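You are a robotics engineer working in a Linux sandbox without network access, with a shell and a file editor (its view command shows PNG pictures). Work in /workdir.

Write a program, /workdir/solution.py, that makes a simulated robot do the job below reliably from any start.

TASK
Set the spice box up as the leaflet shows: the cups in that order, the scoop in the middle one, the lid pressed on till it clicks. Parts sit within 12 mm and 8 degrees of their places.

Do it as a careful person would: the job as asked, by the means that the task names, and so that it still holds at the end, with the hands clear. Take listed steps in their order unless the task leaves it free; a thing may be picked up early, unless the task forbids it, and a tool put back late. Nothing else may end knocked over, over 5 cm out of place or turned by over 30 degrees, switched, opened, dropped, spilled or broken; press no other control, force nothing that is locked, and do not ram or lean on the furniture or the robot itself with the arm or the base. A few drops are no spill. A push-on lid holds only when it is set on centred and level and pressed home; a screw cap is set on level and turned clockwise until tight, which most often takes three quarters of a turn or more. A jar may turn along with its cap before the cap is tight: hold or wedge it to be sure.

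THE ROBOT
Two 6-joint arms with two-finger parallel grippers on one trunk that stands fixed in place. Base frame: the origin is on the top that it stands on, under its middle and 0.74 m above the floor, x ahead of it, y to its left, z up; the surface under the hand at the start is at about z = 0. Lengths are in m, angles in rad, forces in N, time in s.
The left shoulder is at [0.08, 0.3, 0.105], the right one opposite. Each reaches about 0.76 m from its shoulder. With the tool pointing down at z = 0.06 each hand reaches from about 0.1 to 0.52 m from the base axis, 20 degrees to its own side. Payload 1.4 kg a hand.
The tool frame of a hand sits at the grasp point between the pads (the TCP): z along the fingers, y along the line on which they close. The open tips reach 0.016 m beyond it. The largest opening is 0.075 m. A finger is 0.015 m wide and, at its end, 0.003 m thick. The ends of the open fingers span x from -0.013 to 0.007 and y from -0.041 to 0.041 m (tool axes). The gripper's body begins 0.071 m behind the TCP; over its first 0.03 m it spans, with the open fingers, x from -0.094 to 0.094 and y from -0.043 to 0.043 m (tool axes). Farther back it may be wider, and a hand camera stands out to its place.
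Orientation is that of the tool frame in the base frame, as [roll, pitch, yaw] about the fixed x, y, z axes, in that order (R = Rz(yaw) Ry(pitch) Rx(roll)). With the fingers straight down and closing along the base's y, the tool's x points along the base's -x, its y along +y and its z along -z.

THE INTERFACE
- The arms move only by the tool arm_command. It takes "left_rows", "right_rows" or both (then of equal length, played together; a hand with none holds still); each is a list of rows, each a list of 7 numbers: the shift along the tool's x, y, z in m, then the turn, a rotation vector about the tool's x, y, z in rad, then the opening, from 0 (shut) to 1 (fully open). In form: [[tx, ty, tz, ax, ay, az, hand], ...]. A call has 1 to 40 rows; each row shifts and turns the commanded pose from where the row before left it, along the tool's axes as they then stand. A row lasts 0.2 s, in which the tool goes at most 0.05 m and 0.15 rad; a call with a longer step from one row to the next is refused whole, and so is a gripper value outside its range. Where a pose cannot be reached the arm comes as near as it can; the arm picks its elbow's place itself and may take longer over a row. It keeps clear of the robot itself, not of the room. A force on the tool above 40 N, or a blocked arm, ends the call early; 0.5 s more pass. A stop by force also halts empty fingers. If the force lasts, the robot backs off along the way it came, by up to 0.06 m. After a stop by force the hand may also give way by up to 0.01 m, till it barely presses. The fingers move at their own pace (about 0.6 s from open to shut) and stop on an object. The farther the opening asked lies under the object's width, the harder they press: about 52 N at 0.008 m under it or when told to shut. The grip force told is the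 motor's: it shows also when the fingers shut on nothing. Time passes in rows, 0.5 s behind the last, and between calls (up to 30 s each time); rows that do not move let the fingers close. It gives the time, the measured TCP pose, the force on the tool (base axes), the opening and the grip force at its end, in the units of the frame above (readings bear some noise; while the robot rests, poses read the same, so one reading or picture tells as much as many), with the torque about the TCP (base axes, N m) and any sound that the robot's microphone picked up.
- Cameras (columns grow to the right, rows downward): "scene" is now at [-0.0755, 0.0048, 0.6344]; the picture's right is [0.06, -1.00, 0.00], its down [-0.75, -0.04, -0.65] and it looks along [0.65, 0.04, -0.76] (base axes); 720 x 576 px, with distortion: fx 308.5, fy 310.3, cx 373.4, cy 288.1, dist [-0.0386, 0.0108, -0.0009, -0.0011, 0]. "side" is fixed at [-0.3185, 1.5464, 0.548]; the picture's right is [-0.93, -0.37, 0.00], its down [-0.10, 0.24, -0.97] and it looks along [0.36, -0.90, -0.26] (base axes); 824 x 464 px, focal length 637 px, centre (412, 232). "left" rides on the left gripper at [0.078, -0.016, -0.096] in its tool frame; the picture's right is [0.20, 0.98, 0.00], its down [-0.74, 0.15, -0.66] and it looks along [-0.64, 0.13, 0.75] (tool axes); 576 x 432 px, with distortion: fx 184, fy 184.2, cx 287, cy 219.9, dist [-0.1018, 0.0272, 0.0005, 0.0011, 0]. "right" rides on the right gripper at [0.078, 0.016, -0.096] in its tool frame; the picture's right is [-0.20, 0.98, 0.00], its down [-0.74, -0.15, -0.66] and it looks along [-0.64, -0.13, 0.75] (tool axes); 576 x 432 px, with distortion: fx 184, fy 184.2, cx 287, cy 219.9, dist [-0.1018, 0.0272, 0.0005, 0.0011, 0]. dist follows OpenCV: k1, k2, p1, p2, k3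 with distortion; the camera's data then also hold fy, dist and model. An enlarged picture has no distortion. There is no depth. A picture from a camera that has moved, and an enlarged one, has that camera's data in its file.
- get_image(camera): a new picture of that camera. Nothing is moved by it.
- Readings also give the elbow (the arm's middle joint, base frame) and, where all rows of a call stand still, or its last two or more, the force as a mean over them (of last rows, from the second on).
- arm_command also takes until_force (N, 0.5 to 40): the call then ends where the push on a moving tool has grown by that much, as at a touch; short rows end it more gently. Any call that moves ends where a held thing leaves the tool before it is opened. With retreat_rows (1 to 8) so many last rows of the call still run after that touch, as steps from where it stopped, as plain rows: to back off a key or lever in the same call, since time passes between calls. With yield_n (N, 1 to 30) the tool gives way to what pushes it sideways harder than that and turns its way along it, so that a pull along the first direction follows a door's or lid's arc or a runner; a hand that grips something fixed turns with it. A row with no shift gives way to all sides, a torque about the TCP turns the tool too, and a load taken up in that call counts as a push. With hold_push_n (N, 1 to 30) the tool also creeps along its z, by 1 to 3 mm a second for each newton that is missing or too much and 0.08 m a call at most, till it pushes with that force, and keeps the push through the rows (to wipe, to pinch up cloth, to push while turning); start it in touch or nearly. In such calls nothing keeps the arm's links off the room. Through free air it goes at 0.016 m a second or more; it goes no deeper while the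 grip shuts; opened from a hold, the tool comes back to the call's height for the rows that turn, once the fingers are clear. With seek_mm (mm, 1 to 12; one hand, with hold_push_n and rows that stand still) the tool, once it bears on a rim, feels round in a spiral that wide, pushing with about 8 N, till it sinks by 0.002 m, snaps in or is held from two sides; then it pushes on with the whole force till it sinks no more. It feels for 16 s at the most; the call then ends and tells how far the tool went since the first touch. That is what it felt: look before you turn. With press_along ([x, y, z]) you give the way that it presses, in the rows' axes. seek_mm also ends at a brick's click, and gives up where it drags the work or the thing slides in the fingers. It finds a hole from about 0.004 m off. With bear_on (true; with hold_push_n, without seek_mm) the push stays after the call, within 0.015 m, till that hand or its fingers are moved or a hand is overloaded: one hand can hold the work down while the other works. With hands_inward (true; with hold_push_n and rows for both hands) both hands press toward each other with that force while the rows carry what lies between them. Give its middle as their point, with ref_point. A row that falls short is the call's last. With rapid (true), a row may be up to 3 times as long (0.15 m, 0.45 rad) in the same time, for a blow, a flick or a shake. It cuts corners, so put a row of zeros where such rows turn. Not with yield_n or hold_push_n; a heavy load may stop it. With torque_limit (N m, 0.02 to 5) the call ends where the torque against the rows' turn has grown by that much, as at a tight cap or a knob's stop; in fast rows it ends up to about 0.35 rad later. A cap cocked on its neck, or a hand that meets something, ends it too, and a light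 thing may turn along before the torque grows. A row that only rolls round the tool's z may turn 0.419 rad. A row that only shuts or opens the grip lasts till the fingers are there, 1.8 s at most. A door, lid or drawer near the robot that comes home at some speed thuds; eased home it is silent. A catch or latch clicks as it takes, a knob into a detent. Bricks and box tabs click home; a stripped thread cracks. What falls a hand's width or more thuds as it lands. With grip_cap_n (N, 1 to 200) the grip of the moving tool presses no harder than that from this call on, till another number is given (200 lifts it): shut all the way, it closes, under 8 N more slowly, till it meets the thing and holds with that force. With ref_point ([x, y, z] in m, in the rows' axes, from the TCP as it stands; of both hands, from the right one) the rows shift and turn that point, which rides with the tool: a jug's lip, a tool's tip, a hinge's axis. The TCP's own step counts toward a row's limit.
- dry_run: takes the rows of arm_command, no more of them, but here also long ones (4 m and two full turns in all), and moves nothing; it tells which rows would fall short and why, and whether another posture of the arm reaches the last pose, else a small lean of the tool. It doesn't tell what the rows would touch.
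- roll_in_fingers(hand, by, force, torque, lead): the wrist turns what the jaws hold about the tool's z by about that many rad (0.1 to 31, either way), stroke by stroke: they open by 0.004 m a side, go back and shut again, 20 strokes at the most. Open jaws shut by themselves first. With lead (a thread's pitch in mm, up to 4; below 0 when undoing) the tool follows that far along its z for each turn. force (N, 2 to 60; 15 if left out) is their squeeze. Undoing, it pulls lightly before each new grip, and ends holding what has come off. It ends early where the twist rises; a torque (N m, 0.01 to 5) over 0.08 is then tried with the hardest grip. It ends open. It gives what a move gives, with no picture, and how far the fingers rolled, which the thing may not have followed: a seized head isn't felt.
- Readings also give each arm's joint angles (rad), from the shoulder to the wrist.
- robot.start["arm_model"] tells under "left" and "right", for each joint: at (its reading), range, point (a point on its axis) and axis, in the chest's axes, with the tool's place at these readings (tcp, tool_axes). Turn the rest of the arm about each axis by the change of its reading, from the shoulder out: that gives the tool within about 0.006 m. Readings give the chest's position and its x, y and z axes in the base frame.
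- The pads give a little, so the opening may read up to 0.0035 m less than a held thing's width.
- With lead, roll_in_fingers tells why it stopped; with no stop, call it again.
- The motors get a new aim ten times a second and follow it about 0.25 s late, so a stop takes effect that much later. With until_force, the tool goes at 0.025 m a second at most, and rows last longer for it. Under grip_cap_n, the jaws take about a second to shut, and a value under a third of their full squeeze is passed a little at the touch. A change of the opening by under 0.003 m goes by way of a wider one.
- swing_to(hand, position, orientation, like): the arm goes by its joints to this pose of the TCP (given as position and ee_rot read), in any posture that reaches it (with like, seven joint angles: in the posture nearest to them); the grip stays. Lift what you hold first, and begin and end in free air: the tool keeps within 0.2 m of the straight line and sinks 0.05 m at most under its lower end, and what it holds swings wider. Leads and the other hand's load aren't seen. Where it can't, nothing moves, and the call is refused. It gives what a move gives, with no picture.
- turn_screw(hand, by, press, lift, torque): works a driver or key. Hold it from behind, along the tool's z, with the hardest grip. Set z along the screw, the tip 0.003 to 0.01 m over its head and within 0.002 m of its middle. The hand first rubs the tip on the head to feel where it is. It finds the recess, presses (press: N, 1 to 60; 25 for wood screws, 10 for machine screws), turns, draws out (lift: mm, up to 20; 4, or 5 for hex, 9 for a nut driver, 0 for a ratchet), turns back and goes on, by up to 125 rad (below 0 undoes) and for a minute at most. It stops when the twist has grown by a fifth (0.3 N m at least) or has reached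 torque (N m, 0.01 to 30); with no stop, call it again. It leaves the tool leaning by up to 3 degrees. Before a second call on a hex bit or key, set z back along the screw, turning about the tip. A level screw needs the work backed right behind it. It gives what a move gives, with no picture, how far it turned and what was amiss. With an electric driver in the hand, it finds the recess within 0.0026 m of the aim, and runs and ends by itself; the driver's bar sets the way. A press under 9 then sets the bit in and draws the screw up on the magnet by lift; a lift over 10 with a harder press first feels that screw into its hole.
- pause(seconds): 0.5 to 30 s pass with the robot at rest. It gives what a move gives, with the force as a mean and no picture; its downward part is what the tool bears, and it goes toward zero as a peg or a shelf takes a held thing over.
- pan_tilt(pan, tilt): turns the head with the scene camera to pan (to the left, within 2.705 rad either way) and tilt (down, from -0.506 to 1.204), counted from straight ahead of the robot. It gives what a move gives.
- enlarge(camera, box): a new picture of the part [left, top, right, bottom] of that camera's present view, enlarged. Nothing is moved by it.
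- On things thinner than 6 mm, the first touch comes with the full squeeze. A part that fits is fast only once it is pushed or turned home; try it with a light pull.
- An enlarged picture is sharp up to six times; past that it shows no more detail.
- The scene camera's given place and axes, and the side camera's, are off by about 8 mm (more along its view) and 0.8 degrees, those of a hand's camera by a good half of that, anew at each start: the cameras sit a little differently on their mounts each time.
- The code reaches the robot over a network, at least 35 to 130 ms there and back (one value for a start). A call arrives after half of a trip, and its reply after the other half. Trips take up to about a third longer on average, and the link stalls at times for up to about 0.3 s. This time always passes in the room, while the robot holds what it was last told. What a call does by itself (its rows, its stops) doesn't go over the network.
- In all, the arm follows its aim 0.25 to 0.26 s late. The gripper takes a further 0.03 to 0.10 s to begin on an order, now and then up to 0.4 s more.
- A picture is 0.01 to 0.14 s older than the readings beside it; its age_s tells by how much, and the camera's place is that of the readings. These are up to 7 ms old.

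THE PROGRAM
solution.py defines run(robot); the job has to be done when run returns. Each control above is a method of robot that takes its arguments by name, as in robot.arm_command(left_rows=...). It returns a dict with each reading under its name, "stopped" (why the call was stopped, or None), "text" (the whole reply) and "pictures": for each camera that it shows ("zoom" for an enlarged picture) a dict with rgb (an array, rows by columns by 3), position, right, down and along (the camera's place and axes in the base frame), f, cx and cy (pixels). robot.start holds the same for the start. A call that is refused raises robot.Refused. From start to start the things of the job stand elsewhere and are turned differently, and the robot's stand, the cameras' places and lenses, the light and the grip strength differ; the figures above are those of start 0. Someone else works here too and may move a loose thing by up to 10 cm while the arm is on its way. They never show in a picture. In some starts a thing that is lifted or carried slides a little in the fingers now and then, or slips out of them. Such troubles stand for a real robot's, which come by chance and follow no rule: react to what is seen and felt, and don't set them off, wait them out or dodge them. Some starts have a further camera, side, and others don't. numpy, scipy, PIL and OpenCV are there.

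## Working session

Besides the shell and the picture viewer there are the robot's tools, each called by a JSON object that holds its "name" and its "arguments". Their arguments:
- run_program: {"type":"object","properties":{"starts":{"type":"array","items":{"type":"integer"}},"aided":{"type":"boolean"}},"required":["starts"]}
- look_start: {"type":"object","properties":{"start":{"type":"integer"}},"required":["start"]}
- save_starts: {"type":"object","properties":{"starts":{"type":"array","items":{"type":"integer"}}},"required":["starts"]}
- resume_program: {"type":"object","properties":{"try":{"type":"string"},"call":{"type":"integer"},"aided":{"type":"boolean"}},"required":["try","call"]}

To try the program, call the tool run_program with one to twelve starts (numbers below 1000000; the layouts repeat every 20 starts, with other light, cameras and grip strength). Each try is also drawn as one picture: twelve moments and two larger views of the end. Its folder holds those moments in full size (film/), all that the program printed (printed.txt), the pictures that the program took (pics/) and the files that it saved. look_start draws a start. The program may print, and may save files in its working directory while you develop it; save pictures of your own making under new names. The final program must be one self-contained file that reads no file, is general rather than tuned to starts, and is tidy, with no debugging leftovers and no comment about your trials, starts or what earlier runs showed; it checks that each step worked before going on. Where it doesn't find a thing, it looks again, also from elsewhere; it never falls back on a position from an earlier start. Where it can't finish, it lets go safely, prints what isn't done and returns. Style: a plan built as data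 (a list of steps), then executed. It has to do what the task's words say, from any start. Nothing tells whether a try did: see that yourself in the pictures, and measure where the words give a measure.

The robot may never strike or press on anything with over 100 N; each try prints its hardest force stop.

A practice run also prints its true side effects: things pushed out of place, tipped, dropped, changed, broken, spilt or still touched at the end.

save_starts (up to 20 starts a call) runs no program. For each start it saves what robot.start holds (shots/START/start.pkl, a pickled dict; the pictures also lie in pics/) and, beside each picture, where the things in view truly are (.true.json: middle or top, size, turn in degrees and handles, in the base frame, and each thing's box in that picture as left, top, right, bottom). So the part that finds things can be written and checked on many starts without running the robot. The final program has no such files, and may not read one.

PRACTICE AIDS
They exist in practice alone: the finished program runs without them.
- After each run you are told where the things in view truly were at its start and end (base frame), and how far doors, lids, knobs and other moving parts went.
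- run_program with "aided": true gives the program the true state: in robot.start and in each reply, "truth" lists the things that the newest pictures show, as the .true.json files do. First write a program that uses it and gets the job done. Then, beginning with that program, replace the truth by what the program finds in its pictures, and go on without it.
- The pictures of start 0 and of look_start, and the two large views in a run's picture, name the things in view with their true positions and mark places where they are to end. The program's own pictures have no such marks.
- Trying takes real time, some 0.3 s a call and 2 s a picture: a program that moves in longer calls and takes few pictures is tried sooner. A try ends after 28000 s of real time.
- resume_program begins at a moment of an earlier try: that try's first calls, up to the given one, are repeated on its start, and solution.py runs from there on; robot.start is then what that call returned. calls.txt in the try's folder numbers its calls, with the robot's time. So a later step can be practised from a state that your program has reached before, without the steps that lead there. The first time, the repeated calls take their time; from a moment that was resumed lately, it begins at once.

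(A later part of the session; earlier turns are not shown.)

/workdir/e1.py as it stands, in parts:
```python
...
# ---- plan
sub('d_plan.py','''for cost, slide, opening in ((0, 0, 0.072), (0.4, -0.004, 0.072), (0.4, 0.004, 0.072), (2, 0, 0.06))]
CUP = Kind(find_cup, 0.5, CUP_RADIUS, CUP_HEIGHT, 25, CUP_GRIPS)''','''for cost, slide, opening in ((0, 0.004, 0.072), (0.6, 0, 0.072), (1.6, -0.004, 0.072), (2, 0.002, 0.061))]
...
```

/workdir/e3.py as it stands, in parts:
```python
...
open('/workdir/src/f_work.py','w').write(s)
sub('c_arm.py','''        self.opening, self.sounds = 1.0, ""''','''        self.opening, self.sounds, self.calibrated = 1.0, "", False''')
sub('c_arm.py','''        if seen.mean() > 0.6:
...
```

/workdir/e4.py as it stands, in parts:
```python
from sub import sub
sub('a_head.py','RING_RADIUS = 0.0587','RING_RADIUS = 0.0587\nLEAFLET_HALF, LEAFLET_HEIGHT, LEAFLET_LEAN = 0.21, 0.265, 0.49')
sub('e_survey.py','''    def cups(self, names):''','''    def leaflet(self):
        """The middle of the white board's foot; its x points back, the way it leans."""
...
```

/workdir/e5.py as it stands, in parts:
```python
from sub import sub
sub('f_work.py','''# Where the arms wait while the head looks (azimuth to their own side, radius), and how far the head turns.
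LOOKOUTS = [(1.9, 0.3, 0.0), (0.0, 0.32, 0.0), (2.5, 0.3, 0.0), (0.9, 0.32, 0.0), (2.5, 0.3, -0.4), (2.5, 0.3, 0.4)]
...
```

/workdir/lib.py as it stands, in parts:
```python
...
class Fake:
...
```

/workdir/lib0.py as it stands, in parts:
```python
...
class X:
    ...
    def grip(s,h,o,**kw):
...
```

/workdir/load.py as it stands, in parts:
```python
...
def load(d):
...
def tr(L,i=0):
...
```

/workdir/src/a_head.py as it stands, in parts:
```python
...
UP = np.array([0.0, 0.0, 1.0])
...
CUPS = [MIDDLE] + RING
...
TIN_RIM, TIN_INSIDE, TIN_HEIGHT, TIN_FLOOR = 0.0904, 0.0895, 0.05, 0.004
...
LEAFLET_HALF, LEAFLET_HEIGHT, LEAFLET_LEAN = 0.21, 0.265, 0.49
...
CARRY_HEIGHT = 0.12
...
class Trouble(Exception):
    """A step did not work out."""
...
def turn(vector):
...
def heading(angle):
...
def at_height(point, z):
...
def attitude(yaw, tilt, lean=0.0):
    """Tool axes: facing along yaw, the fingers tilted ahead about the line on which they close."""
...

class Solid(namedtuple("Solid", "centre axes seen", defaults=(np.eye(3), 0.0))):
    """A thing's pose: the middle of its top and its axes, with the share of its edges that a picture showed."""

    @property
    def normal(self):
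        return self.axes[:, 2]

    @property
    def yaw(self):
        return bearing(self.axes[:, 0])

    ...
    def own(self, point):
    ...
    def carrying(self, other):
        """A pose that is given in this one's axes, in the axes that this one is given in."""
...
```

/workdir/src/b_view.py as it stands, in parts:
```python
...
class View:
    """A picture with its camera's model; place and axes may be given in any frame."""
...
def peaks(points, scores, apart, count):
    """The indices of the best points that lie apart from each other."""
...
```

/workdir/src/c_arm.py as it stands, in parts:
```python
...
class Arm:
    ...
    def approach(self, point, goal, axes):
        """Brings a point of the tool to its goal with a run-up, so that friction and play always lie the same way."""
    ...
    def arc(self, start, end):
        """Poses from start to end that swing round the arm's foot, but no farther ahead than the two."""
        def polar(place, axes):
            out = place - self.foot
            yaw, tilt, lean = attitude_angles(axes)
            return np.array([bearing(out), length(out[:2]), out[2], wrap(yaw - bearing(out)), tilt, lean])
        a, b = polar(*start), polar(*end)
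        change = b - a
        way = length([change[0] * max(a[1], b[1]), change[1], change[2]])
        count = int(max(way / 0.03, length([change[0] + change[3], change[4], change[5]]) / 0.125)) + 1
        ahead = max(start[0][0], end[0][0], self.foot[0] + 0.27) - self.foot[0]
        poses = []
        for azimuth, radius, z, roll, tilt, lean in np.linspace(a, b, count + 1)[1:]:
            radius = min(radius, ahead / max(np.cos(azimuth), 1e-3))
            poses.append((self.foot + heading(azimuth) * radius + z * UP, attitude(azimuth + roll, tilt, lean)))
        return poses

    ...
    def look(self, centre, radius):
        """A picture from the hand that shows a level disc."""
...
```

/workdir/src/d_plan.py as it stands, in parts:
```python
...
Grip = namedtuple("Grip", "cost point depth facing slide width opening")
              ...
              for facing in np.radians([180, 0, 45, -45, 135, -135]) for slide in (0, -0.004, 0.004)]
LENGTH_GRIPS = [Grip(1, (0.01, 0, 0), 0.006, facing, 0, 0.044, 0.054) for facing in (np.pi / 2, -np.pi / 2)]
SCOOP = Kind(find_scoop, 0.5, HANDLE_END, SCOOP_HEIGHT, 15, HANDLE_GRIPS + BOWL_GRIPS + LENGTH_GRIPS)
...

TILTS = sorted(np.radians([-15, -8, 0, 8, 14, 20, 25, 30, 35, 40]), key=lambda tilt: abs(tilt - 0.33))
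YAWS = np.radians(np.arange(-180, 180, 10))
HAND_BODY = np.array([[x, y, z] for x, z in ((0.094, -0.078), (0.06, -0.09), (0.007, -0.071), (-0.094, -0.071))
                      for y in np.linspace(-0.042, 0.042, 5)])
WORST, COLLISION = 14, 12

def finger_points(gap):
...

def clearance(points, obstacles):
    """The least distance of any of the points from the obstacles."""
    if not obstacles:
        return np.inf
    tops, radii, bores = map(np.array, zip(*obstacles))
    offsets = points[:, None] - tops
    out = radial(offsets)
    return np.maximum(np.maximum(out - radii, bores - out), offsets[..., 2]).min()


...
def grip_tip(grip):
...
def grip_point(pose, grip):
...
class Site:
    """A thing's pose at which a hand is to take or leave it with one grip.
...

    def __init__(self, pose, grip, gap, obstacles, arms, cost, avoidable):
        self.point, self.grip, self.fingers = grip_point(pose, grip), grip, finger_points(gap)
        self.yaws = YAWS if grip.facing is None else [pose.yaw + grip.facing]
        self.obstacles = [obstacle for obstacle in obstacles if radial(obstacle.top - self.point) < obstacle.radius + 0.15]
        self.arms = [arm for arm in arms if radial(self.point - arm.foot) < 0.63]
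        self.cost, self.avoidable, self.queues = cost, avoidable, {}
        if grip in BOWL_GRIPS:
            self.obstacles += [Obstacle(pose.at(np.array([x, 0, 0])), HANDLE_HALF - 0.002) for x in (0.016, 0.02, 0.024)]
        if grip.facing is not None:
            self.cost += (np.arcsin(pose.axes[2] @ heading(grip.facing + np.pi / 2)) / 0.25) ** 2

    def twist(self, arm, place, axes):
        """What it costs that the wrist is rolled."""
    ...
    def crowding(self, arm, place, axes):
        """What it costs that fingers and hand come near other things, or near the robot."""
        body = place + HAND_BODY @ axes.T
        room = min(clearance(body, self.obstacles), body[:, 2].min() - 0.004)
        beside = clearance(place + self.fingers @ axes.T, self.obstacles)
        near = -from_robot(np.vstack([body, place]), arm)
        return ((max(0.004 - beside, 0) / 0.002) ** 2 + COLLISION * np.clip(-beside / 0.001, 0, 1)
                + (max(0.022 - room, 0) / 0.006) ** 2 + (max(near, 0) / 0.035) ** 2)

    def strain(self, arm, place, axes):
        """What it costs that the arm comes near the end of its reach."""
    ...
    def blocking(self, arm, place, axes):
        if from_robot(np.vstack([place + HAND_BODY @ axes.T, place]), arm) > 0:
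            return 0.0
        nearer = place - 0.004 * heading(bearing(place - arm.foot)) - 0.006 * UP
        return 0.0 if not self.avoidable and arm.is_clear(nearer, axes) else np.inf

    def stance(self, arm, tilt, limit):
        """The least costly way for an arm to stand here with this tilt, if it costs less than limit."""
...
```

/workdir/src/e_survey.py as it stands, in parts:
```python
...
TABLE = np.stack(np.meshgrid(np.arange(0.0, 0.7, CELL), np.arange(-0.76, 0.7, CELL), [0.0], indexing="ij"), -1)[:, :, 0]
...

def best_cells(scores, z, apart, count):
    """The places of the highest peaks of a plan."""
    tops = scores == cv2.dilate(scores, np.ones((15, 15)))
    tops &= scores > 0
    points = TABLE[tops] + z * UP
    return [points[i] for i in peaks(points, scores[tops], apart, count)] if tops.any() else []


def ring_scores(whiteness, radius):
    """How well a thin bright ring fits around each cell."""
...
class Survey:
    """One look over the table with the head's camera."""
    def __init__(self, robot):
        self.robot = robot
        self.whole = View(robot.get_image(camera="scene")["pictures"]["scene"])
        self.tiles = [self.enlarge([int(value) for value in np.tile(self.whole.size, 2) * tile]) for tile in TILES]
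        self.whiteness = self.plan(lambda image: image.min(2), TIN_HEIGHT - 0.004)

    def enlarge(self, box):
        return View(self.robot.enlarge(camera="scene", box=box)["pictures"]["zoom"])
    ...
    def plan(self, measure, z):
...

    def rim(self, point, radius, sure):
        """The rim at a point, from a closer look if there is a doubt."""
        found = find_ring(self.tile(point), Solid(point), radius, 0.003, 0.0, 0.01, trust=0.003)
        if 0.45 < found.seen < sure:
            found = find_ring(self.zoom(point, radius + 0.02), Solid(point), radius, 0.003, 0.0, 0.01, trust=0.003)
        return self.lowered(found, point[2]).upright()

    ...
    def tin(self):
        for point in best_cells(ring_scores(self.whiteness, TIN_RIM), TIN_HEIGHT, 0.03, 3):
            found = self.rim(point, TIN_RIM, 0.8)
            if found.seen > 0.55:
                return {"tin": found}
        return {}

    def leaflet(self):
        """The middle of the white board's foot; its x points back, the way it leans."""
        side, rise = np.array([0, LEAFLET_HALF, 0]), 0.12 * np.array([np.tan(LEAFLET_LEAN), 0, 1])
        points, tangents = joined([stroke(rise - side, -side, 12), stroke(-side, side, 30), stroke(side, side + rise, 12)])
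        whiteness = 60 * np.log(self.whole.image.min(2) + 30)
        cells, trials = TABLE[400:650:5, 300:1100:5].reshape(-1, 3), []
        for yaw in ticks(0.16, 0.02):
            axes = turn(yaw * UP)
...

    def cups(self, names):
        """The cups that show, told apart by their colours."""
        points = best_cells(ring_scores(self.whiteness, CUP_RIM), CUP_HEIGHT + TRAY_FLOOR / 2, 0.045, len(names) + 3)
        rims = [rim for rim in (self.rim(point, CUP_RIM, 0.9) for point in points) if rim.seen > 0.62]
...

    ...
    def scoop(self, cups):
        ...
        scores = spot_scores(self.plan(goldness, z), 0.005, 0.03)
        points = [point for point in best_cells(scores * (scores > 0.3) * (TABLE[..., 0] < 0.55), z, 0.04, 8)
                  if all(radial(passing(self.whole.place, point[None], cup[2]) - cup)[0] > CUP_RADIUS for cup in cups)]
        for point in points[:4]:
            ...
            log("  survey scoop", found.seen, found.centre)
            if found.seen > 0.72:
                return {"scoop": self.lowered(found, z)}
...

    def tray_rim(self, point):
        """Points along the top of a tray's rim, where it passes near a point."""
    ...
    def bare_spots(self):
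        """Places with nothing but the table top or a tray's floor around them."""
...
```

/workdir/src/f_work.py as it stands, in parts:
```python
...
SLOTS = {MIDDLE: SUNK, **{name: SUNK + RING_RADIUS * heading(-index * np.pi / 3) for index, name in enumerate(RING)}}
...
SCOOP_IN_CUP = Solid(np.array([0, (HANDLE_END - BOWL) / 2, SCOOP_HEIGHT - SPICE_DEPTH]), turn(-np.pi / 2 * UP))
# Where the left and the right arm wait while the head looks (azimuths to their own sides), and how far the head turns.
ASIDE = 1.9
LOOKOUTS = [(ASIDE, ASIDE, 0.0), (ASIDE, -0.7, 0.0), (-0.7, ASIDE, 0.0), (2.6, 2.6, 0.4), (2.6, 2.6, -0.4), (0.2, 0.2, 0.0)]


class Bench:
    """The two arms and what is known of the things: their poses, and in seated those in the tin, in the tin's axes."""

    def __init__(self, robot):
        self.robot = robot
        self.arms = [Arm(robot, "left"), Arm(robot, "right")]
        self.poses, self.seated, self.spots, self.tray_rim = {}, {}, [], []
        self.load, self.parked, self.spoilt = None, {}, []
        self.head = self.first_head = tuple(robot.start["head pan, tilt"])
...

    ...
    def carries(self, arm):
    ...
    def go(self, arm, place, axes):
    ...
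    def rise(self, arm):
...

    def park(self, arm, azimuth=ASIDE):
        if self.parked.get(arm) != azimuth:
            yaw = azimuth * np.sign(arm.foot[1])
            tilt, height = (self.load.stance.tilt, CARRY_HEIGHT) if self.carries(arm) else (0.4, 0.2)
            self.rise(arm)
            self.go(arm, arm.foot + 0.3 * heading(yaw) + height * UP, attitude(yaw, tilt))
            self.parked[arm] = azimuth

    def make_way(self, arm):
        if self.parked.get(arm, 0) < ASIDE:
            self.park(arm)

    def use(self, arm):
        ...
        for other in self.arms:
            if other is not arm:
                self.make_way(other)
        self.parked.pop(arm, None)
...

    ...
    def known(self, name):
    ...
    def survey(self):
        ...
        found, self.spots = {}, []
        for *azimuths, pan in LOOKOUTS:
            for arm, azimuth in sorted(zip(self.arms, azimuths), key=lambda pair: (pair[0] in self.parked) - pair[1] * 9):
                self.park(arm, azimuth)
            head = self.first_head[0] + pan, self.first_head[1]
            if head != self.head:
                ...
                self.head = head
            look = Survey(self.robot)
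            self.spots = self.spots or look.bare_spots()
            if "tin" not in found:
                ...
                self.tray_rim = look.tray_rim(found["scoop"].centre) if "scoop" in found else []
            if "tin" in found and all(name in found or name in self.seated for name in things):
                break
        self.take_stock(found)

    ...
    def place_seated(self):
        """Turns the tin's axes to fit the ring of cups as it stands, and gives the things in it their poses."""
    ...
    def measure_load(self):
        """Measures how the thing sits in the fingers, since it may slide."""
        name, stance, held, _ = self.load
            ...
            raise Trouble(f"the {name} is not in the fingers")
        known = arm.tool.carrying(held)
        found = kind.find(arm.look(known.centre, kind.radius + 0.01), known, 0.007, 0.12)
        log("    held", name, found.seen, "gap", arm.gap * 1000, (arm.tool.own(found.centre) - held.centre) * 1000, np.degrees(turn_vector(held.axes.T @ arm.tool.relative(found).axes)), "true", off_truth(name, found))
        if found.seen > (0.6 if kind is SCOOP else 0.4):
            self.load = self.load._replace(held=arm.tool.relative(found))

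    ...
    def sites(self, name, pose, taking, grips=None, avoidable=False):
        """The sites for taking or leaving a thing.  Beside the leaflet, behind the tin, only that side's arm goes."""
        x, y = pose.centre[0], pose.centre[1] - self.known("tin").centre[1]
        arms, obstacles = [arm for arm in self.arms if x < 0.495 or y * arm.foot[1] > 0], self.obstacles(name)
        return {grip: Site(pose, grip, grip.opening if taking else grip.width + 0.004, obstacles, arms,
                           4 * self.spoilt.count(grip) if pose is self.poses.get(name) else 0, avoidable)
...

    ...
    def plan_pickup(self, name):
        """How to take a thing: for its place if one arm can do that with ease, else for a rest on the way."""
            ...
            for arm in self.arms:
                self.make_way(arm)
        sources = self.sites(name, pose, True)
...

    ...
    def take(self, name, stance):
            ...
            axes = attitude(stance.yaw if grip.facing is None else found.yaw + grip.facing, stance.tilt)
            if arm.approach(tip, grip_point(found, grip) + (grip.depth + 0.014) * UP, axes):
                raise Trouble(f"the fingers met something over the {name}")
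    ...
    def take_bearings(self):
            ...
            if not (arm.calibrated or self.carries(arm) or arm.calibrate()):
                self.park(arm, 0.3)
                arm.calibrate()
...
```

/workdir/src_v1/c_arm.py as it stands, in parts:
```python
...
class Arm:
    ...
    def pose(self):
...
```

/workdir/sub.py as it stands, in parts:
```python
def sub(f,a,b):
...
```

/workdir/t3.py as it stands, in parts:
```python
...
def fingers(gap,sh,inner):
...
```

```bash
cd /workdir
cat > e6.py <<'E'
from sub import sub
# geometry
sub('a_head.py','''

class Solid(''','''
def from_leaflet(points, leaflet):
    """How far points keep from the leaflet's board and from the room behind it."""
    x, y, z = leaflet.own(points).T
    before = z * np.sin(LEAFLET_LEAN) - x * np.cos(LEAFLET_LEAN)
    return np.maximum.reduce([before, np.abs(y) - LEAFLET_HALF, z - LEAFLET_HEIGHT]).min()


class Solid(''')
# arm
sub('c_arm.py','''but no farther ahead than the two."""''','''but no farther ahead or aside than the two."""''')
sub('c_arm.py','''        ahead = max(start[0][0], end[0][0], self.foot[0] + 0.27) - self.foot[0]
''','''        ahead = max(start[0][0], end[0][0], self.foot[0] + 0.27) - self.foot[0]
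        aside = max(abs(start[0][1] - self.foot[1]), abs(end[0][1] - self.foot[1]), 0.3)
''')
sub('c_arm.py','radius = min(radius, ahead / max(np.cos(azimuth), 1e-3))','radius = min(radius, ahead / max(np.cos(azimuth), 1e-3), aside / max(abs(np.sin(azimuth)), 1e-3))')
# plan
sub('d_plan.py','''LENGTH_GRIPS = [Grip(1, (0.01, 0, 0), 0.006, facing, 0, 0.044, 0.054) for facing in (np.pi / 2, -np.pi / 2)]''',
'''LENGTH_GRIPS = [Grip(1 + 100 * abs(slide), (0.01, 0, 0), 0.006, facing, slide, 0.044, 0.054)
                for facing in (np.pi / 2, -np.pi / 2) for slide in (0, -0.003, 0.004)]''')
sub('d_plan.py','[-15, -8, 0, 8, 14, 20, 25, 30, 35, 40]','[-15, -8, 0, 8, 14, 20, 25, 30, 35, 40, 45, 50, 55]')
sub('d_plan.py','''HAND_BODY = np.array([[x, y, z] for x, z in ((0.094, -0.078), (0.06, -0.09), (0.007, -0.071), (-0.094, -0.071))
                      for y in np.linspace(-0.042, 0.042, 5)])
''','')
sub('d_plan.py','''def clearance(points, obstacles):''','''def body_points(gap):
    """The corners of the hand's camera, of its body and of the fingers' roots."""
    rows = [(0.086, -0.089, 0.03), (0.099, -0.105, 0.03), (0.05, -0.11, 0.03), (0.007, -0.071, 0.05), (-0.094, -0.071, 0.05)]
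    rows += [(x, -0.052, gap / 2 + 0.034) for x in (0.007, -0.025, -0.06, -0.09)]
    return np.array([[x, y, z] for x, z, half in rows for y in np.linspace(-half, half, 5)])


def clearance(points, obstacles):''')
sub('d_plan.py','''    def __init__(self, pose, grip, gap, obstacles, arms, cost, avoidable):
        self.point, self.grip, self.fingers = grip_point(pose, grip), grip, finger_points(gap)
''','''    def __init__(self, pose, grip, gap, obstacles, leaflet, arms, cost, avoidable):
        self.point, self.grip, self.leaflet = grip_point(pose, grip), grip, leaflet
        self.fingers, self.body = finger_points(gap), body_points(gap)
''')
sub('d_plan.py','arm.foot) < 0.63]','arm.foot) < 0.68]')
sub('d_plan.py','heading(grip.facing + np.pi / 2)) / 0.25) ** 2','heading(grip.facing + np.pi / 2)) / 0.13) ** 2')
sub('d_plan.py','''        body = place + HAND_BODY @ axes.T
        room = min(clearance(body, self.obstacles), body[:, 2].min() - 0.004)
        beside = clearance(place + self.fingers @ axes.T, self.obstacles)
''','''        fingers, body = place + self.fingers @ axes.T, place + self.body @ axes.T
        beside = min(clearance(fingers, self.obstacles), from_leaflet(fingers, self.leaflet) - 0.003)
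        room = min(clearance(body, self.obstacles), from_leaflet(body, self.leaflet) + 0.01, body[:, 2].min())
''')
sub('d_plan.py','np.vstack([place + HAND_BODY @ axes.T, place])','np.vstack([place + self.body @ axes.T, place])')
# survey
sub('e_survey.py','''        self.whiteness = self.plan(lambda image: image.min(2), TIN_HEIGHT - 0.004)
''','''        self.whiteness = self.plan(lambda image: image.min(2), TIN_HEIGHT - 0.004)
        self.leaflet = leaflet or self.find_leaflet()
''')
sub('e_survey.py','''    def __init__(self, robot):
        self.robot = robot
        self.whole''','''    def __init__(self, robot, leaflet):
        self.robot = robot
        self.whole''')
sub('e_survey.py','def leaflet(self):','def find_leaflet(self):')
sub('e_survey.py','''def best_cells(scores, z, apart, count):
    """The places of the highest peaks of a plan."""
    tops = scores == cv2.dilate(scores, np.ones((15, 15)))
    tops &= scores > 0
    points = TABLE[tops] + z * UP
    return [points[i] for i in peaks(points, scores[tops], apart, count)] if tops.any() else []


''','')
sub('e_survey.py','''    def rim(self, point, radius, sure):''','''    def best_cells(self, scores, z, apart, count):
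        """The places of the highest peaks of a plan, but for those in the leaflet's drawings."""
        tops = (scores == cv2.dilate(scores, np.ones((15, 15)))) & (scores > 0)
        points = TABLE[tops] + z * UP
        points = points[peaks(points, scores[tops], apart, 4 * count)] if tops.any() else []
        return [point for point in points
                if not self.leaflet or from_leaflet(np.linspace(point, self.whole.place, 100), self.leaflet) > 0][:count]

    def rim(self, point, radius, sure):''')
s=open('/workdir/src/e_survey.py').read()
s=s.replace(' in best_cells(',' in self.best_cells(').replace('= best_cells(','= self.best_cells(').replace(' * (TABLE[..., 0] < 0.55)','')
s=s.replace('if found.seen > 0.72:','if found.seen > 0.72 and abs(found.centre[2] - z) < 0.04:')
open('/workdir/src/e_survey.py','w').write(s)
# work
sub('f_work.py','''# Where the left and the right arm wait while the head looks (azimuths to their own sides), and how far the head turns.
ASIDE = 1.9
LOOKOUTS = [(ASIDE, ASIDE, 0.0), (ASIDE, -0.7, 0.0), (-0.7, ASIDE, 0.0), (2.6, 2.6, 0.4), (2.6, 2.6, -0.4), (0.2, 0.2, 0.0)]
''','''# Where an arm waits: its azimuth to its own side, and its reach.  A load stays over the table.
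AWAY, ACROSS, AHEAD = (2.4, 0.44), (-0.9, 0.44), (0.0, 0.22)
# Where the left and the right arm wait while the head looks, and how far the head turns.
LOOKOUTS = [(AWAY, AWAY, 0.0), (AWAY, ACROSS, 0.0), (ACROSS, AWAY, 0.0), (AWAY, AWAY, 0.4), (AWAY, AWAY, -0.4)]
''')
sub('f_work.py','''    def park(self, arm, azimuth=ASIDE):
        if self.parked.get(arm) != azimuth:
            yaw = azimuth * np.sign(arm.foot[1])
            tilt, height = (self.load.stance.tilt, CARRY_HEIGHT) if self.carries(arm) else (0.4, 0.2)
            self.rise(arm)
            self.go(arm, arm.foot + 0.3 * heading(yaw) + height * UP, attitude(yaw, tilt))
            self.parked[arm] = azimuth

    def make_way(self, arm):
        if self.parked.get(arm, 0) < ASIDE:
            self.park(arm)
''','''    def park(self, arm, berth=AWAY):
        tilt, height = 0.55, 0.18
        if self.carries(arm):
            berth, tilt, height = AHEAD if berth == AWAY else berth, self.load.stance.tilt, CARRY_HEIGHT
        if self.parked.get(arm) != berth:
            yaw = berth[0] * np.sign(arm.foot[1])
            self.parked.pop(arm, None)
            self.rise(arm)
            self.go(arm, arm.foot + berth[1] * heading(yaw) + height * UP, attitude(yaw, tilt))
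            self.parked[arm] = berth
''')
sub('f_work.py','''            if other is not arm:
                self.make_way(other)''','''            if other is not arm:
                self.park(other)''')
sub('f_work.py','''                self.make_way(arm)''','''                self.park(arm)''')
sub('f_work.py','''        for *azimuths, pan in LOOKOUTS:
            for arm, azimuth in sorted(zip(self.arms, azimuths), key=lambda pair: (pair[0] in self.parked) - pair[1] * 9):
                self.park(arm, azimuth)
''','''        for *berths, pan in LOOKOUTS:
            for arm, berth in sorted(zip(self.arms, berths), key=lambda pair: pair[1] != AWAY):
                self.park(arm, berth)
''')
sub('f_work.py','''            look = Survey(self.robot)
''','''            look = Survey(self.robot, self.leaflet)
            self.leaflet = look.leaflet
''')
sub('f_work.py','''            if "tin" in found and all(name in found or name in self.seated for name in things):
                break
''','''            if self.leaflet and "tin" in found and all(name in found or name in self.seated for name in things):
                break
        if not self.leaflet:
            raise Trouble("the leaflet is nowhere to be seen")
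''')
sub('f_work.py','self.load, self.parked, self.spoilt = None, {}, []','self.leaflet, self.load, self.parked, self.spoilt = None, None, {}, []')
sub('f_work.py','''Beside the leaflet, behind the tin, only that side's arm goes."""
        x, y = pose.centre[0], pose.centre[1] - self.known("tin").centre[1]
        arms, obstacles = [arm for arm in self.arms if x < 0.495 or y * arm.foot[1] > 0], self.obstacles(name)
        return {grip: Site(pose, grip, grip.opening if taking else grip.width + 0.004, obstacles, arms,''','''Beside the leaflet only that side's arm goes."""
        x, y, _ = self.leaflet.own(pose.centre)
        arms, obstacles = [arm for arm in self.arms if x < -0.025 or y * arm.foot[1] > 0], self.obstacles(name)
        return {grip: Site(pose, grip, grip.opening if taking else grip.width + 0.004, obstacles, self.leaflet, arms,''')
sub('f_work.py','self.park(arm, 0.3)','self.park(arm, AHEAD)')
sub('f_work.py','''            if arm.approach(tip, grip_point(found, grip) + (grip.depth + 0.014) * UP, axes):''','''            above = max(0.014, 0.05 - (axes @ (arm.eye[0] - tip))[2])
            if arm.approach(tip, grip_point(found, grip) + (grip.depth + above) * UP, axes):''')
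sub('f_work.py','''        known = arm.tool.carrying(held)
''','''        known = arm.tool.carrying(held)
        if held.own(arm.eye[0])[2] < 0.025:
            return
''')
sub('f_work.py','''"""Measures how the thing sits in the fingers, since it may slide."""''','''"""Measures how the thing sits in the fingers, since it may slide, unless the camera has it edge on."""''')
E
python3 e6.py && ./build.sh && python3 -c "import solution" && rm log.txt && cat > t25.py <<'E'
from lib import *
import time,sys
def bench_at(d,k=None,seat=True,over={}):
    """Bench from the truth at a call"""
    L,p=load('runs/'+d); k=k or [i for i,e in enumerate(L) if e[0]=='get_image'][0]
    f=Fake(L,p); b=Bench(f); f.i=k-1; S=Survey(f,None); T=tr(L,k); b.leaflet=S.leaflet
    b.spots=S.bare_spots()
    N={"turmeric": "turmeric cup", "chilli": "red chilli cup", "coconut": "coconut cup", "mustard": "mustard seed cup", "pink salt": "pink salt cup","cardamom": "cardamom cup", "cumin": "cumin cup"}
    t=T['leaflet']; yaw=np.radians(t['yaw']+90); b.leaflet=Solid(at_height(t['centre'],0)-.0965*heading(yaw),turn(yaw*UP))
    b.poses={'tin':Solid(at_height(T['round spice tin']['centre'],.05)),'lid':Solid(at_height(T['spice tin lid']['centre'],.041))}
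    if seat:
        v=S.zoom
        ks=[i for i in range(k+7,k+40) if L[i][0]=='enlarge' and L[i][1]['camera']=='scene' and L[i+1][0]!='enlarge'][0]
        v=View(p[ks]); S.zoom=lambda c,r: v
        sc=S.scoop([]).get('scoop'); b.tray_rim=S.tray_rim(sc.centre); b.poses['scoop']=sc
        b.seated={n:Solid(SLOTS[n]) for n in CUPS}; b.place_seated()
    else:
        for n,m in N.items(): b.poses[n]=Solid(at_height(over.get(n,T[m]['centre']),T[m]['centre'][2]+.021))
    b.parked={a:AWAY for a in b.arms}
    for a in b.arms: a.is_clear=lambda place,axes: True
    return b,S
def show(s): return (round(s.cost,1),s.arm.side,round(np.degrees(s.tilt)),round(np.degrees(s.yaw)),s.grip.width,s.grip.facing and round(np.degrees(s.grip.facing)),s.grip.slide)
if __name__=='__main__':
  for d in sys.argv[1:]:
    b,S=bench_at(d); sc=b.poses['scoop']; t0=time.time()
    print(d,sc.centre,np.degrees([sc.yaw,sc.slant]),show(b.plan_pickup('scoop')),round(time.time()-t0))
    for g,site in b.sites('scoop',sc,True).items():
        best=None
        for arm in site.arms:
            for tilt in TILTS:
                axes=attitude(site.yaws[0],tilt); pl=site.point-axes@grip_tip(g)
                cs=[site.cost,site.twist(arm,pl,axes),site.crowding(arm,pl,axes),site.strain(arm,pl,axes)]
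                if best is None or sum(cs)<best[0]: best=(sum(cs),arm.side,round(np.degrees(tilt)),np.round(cs,1),round(float(clearance(pl+site.fingers@axes.T,site.obstacles)*1e3),1))
        if best[0]<22: print('   ',g.width,round(np.degrees(g.facing)),g.slide,best[1:])
E
python3 t25.py 018_start18 015_start0; python3 - <<'E'
from t25 import *
for d,n,o in (('022_start10','turmeric',[.614,-.022]),('022_start10','turmeric',[.567,0]),('022_start1','pink salt',[.583,.207]),('022_start11','coconut',[.615,.254]),('022_start11','chilli',[.465,-.021]),('022_start11','coconut',[.69,.254])):
    b,S=bench_at(d,None,False,{n:o}); t0=time.time()
    try: print(d,n,show(b.plan_pickup(n)),round(time.time()-t0,1))
    except Trouble as e: print(e)
E
```

```text
  survey scoop 0.9525677 [ 0.1868 -0.4187  0.0225]
018_start18 [ 0.1908 -0.4245  0.014 ] [83.4654 40.7078] (np.float64(26.5), 'right', 35, -7, 0.044, -90, -0.003) 9
    0.024 180 -0.004 ('right', 25, array([20.4,  0.3,  0.9,  0. ]), 2.3)
    0.024 -135 0 ('right', -15, array([ 1.3,  0. , 19.4,  0. ]), -1.4)
    0.024 -135 -0.004 ('right', -15, array([ 1.3,  0. , 19.2,  0. ]), -1.3)
    0.024 -135 0.004 ('right', -15, array([ 1.3,  0. , 18.8,  0. ]), -1.2)
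    0.044 -90 -0.003 ('right', 40, array([7.3, 0.1, 5.9, 0. ]), 0.3)
  survey scoop 0.95940244 [ 0.1993 -0.2996  0.0247]
015_start0 [ 0.2041 -0.3049  0.014 ] [94.4763 56.1043] (np.float64(22.6), 'right', 14, 4, 0.044, -90, -0.003) 9
    0.044 -90 0 ('right', 40, array([ 5.3,  0. , 10.5,  0. ]), 3.7)
    0.044 -90 -0.003 ('right', 35, array([ 5.3,  0. , 10.5,  0. ]), 4.6)
    0.044 -90 0.004 ('right', 45, array([ 5.3,  0. , 12. ,  0. ]), 1.6)
022_start10 turmeric (np.float64(22.6), 'left', 50, -50, 0.055, None, 0) 180.2
022_start10 turmeric (np.float64(10.8), 'left', 35, -30, 0.055, None, -0.004) 206.3
022_start1 pink salt (np.float64(4.3), 'left', 35, -60, 0.055, None, 0.004) 0.9
022_start11 coconut (np.float64(2.8), 'left', 30, 0, 0.055, None, 0) 10.0
022_start11 chilli (np.float64(0.2), 'right', 20, 30, 0.055, None, 0.004) 0.7
022_start11 coconut (np.float64(17.1), 'left', 45, 0, 0.055, None, 0) 33.9
```

```bash
cd /workdir && wc -l src/*.py
```

```text
  157 src/a_head.py
  196 src/b_view.py
  165 src/b_view_solids.py
  295 src/c_arm.py
  141 src/d_plan.py
   56 src/dev.py
  180 src/e_survey.py
  492 src/f_work.py
   43 src/g_run.py
   20 src/x_collect.py
   18 src/x_hand.py
   30 src/x_look.py
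   22 src/x_play.py
    9 src/x_probe.py
   29 src/x_runup.py
   13 src/x_slip.py
 1866 total
```

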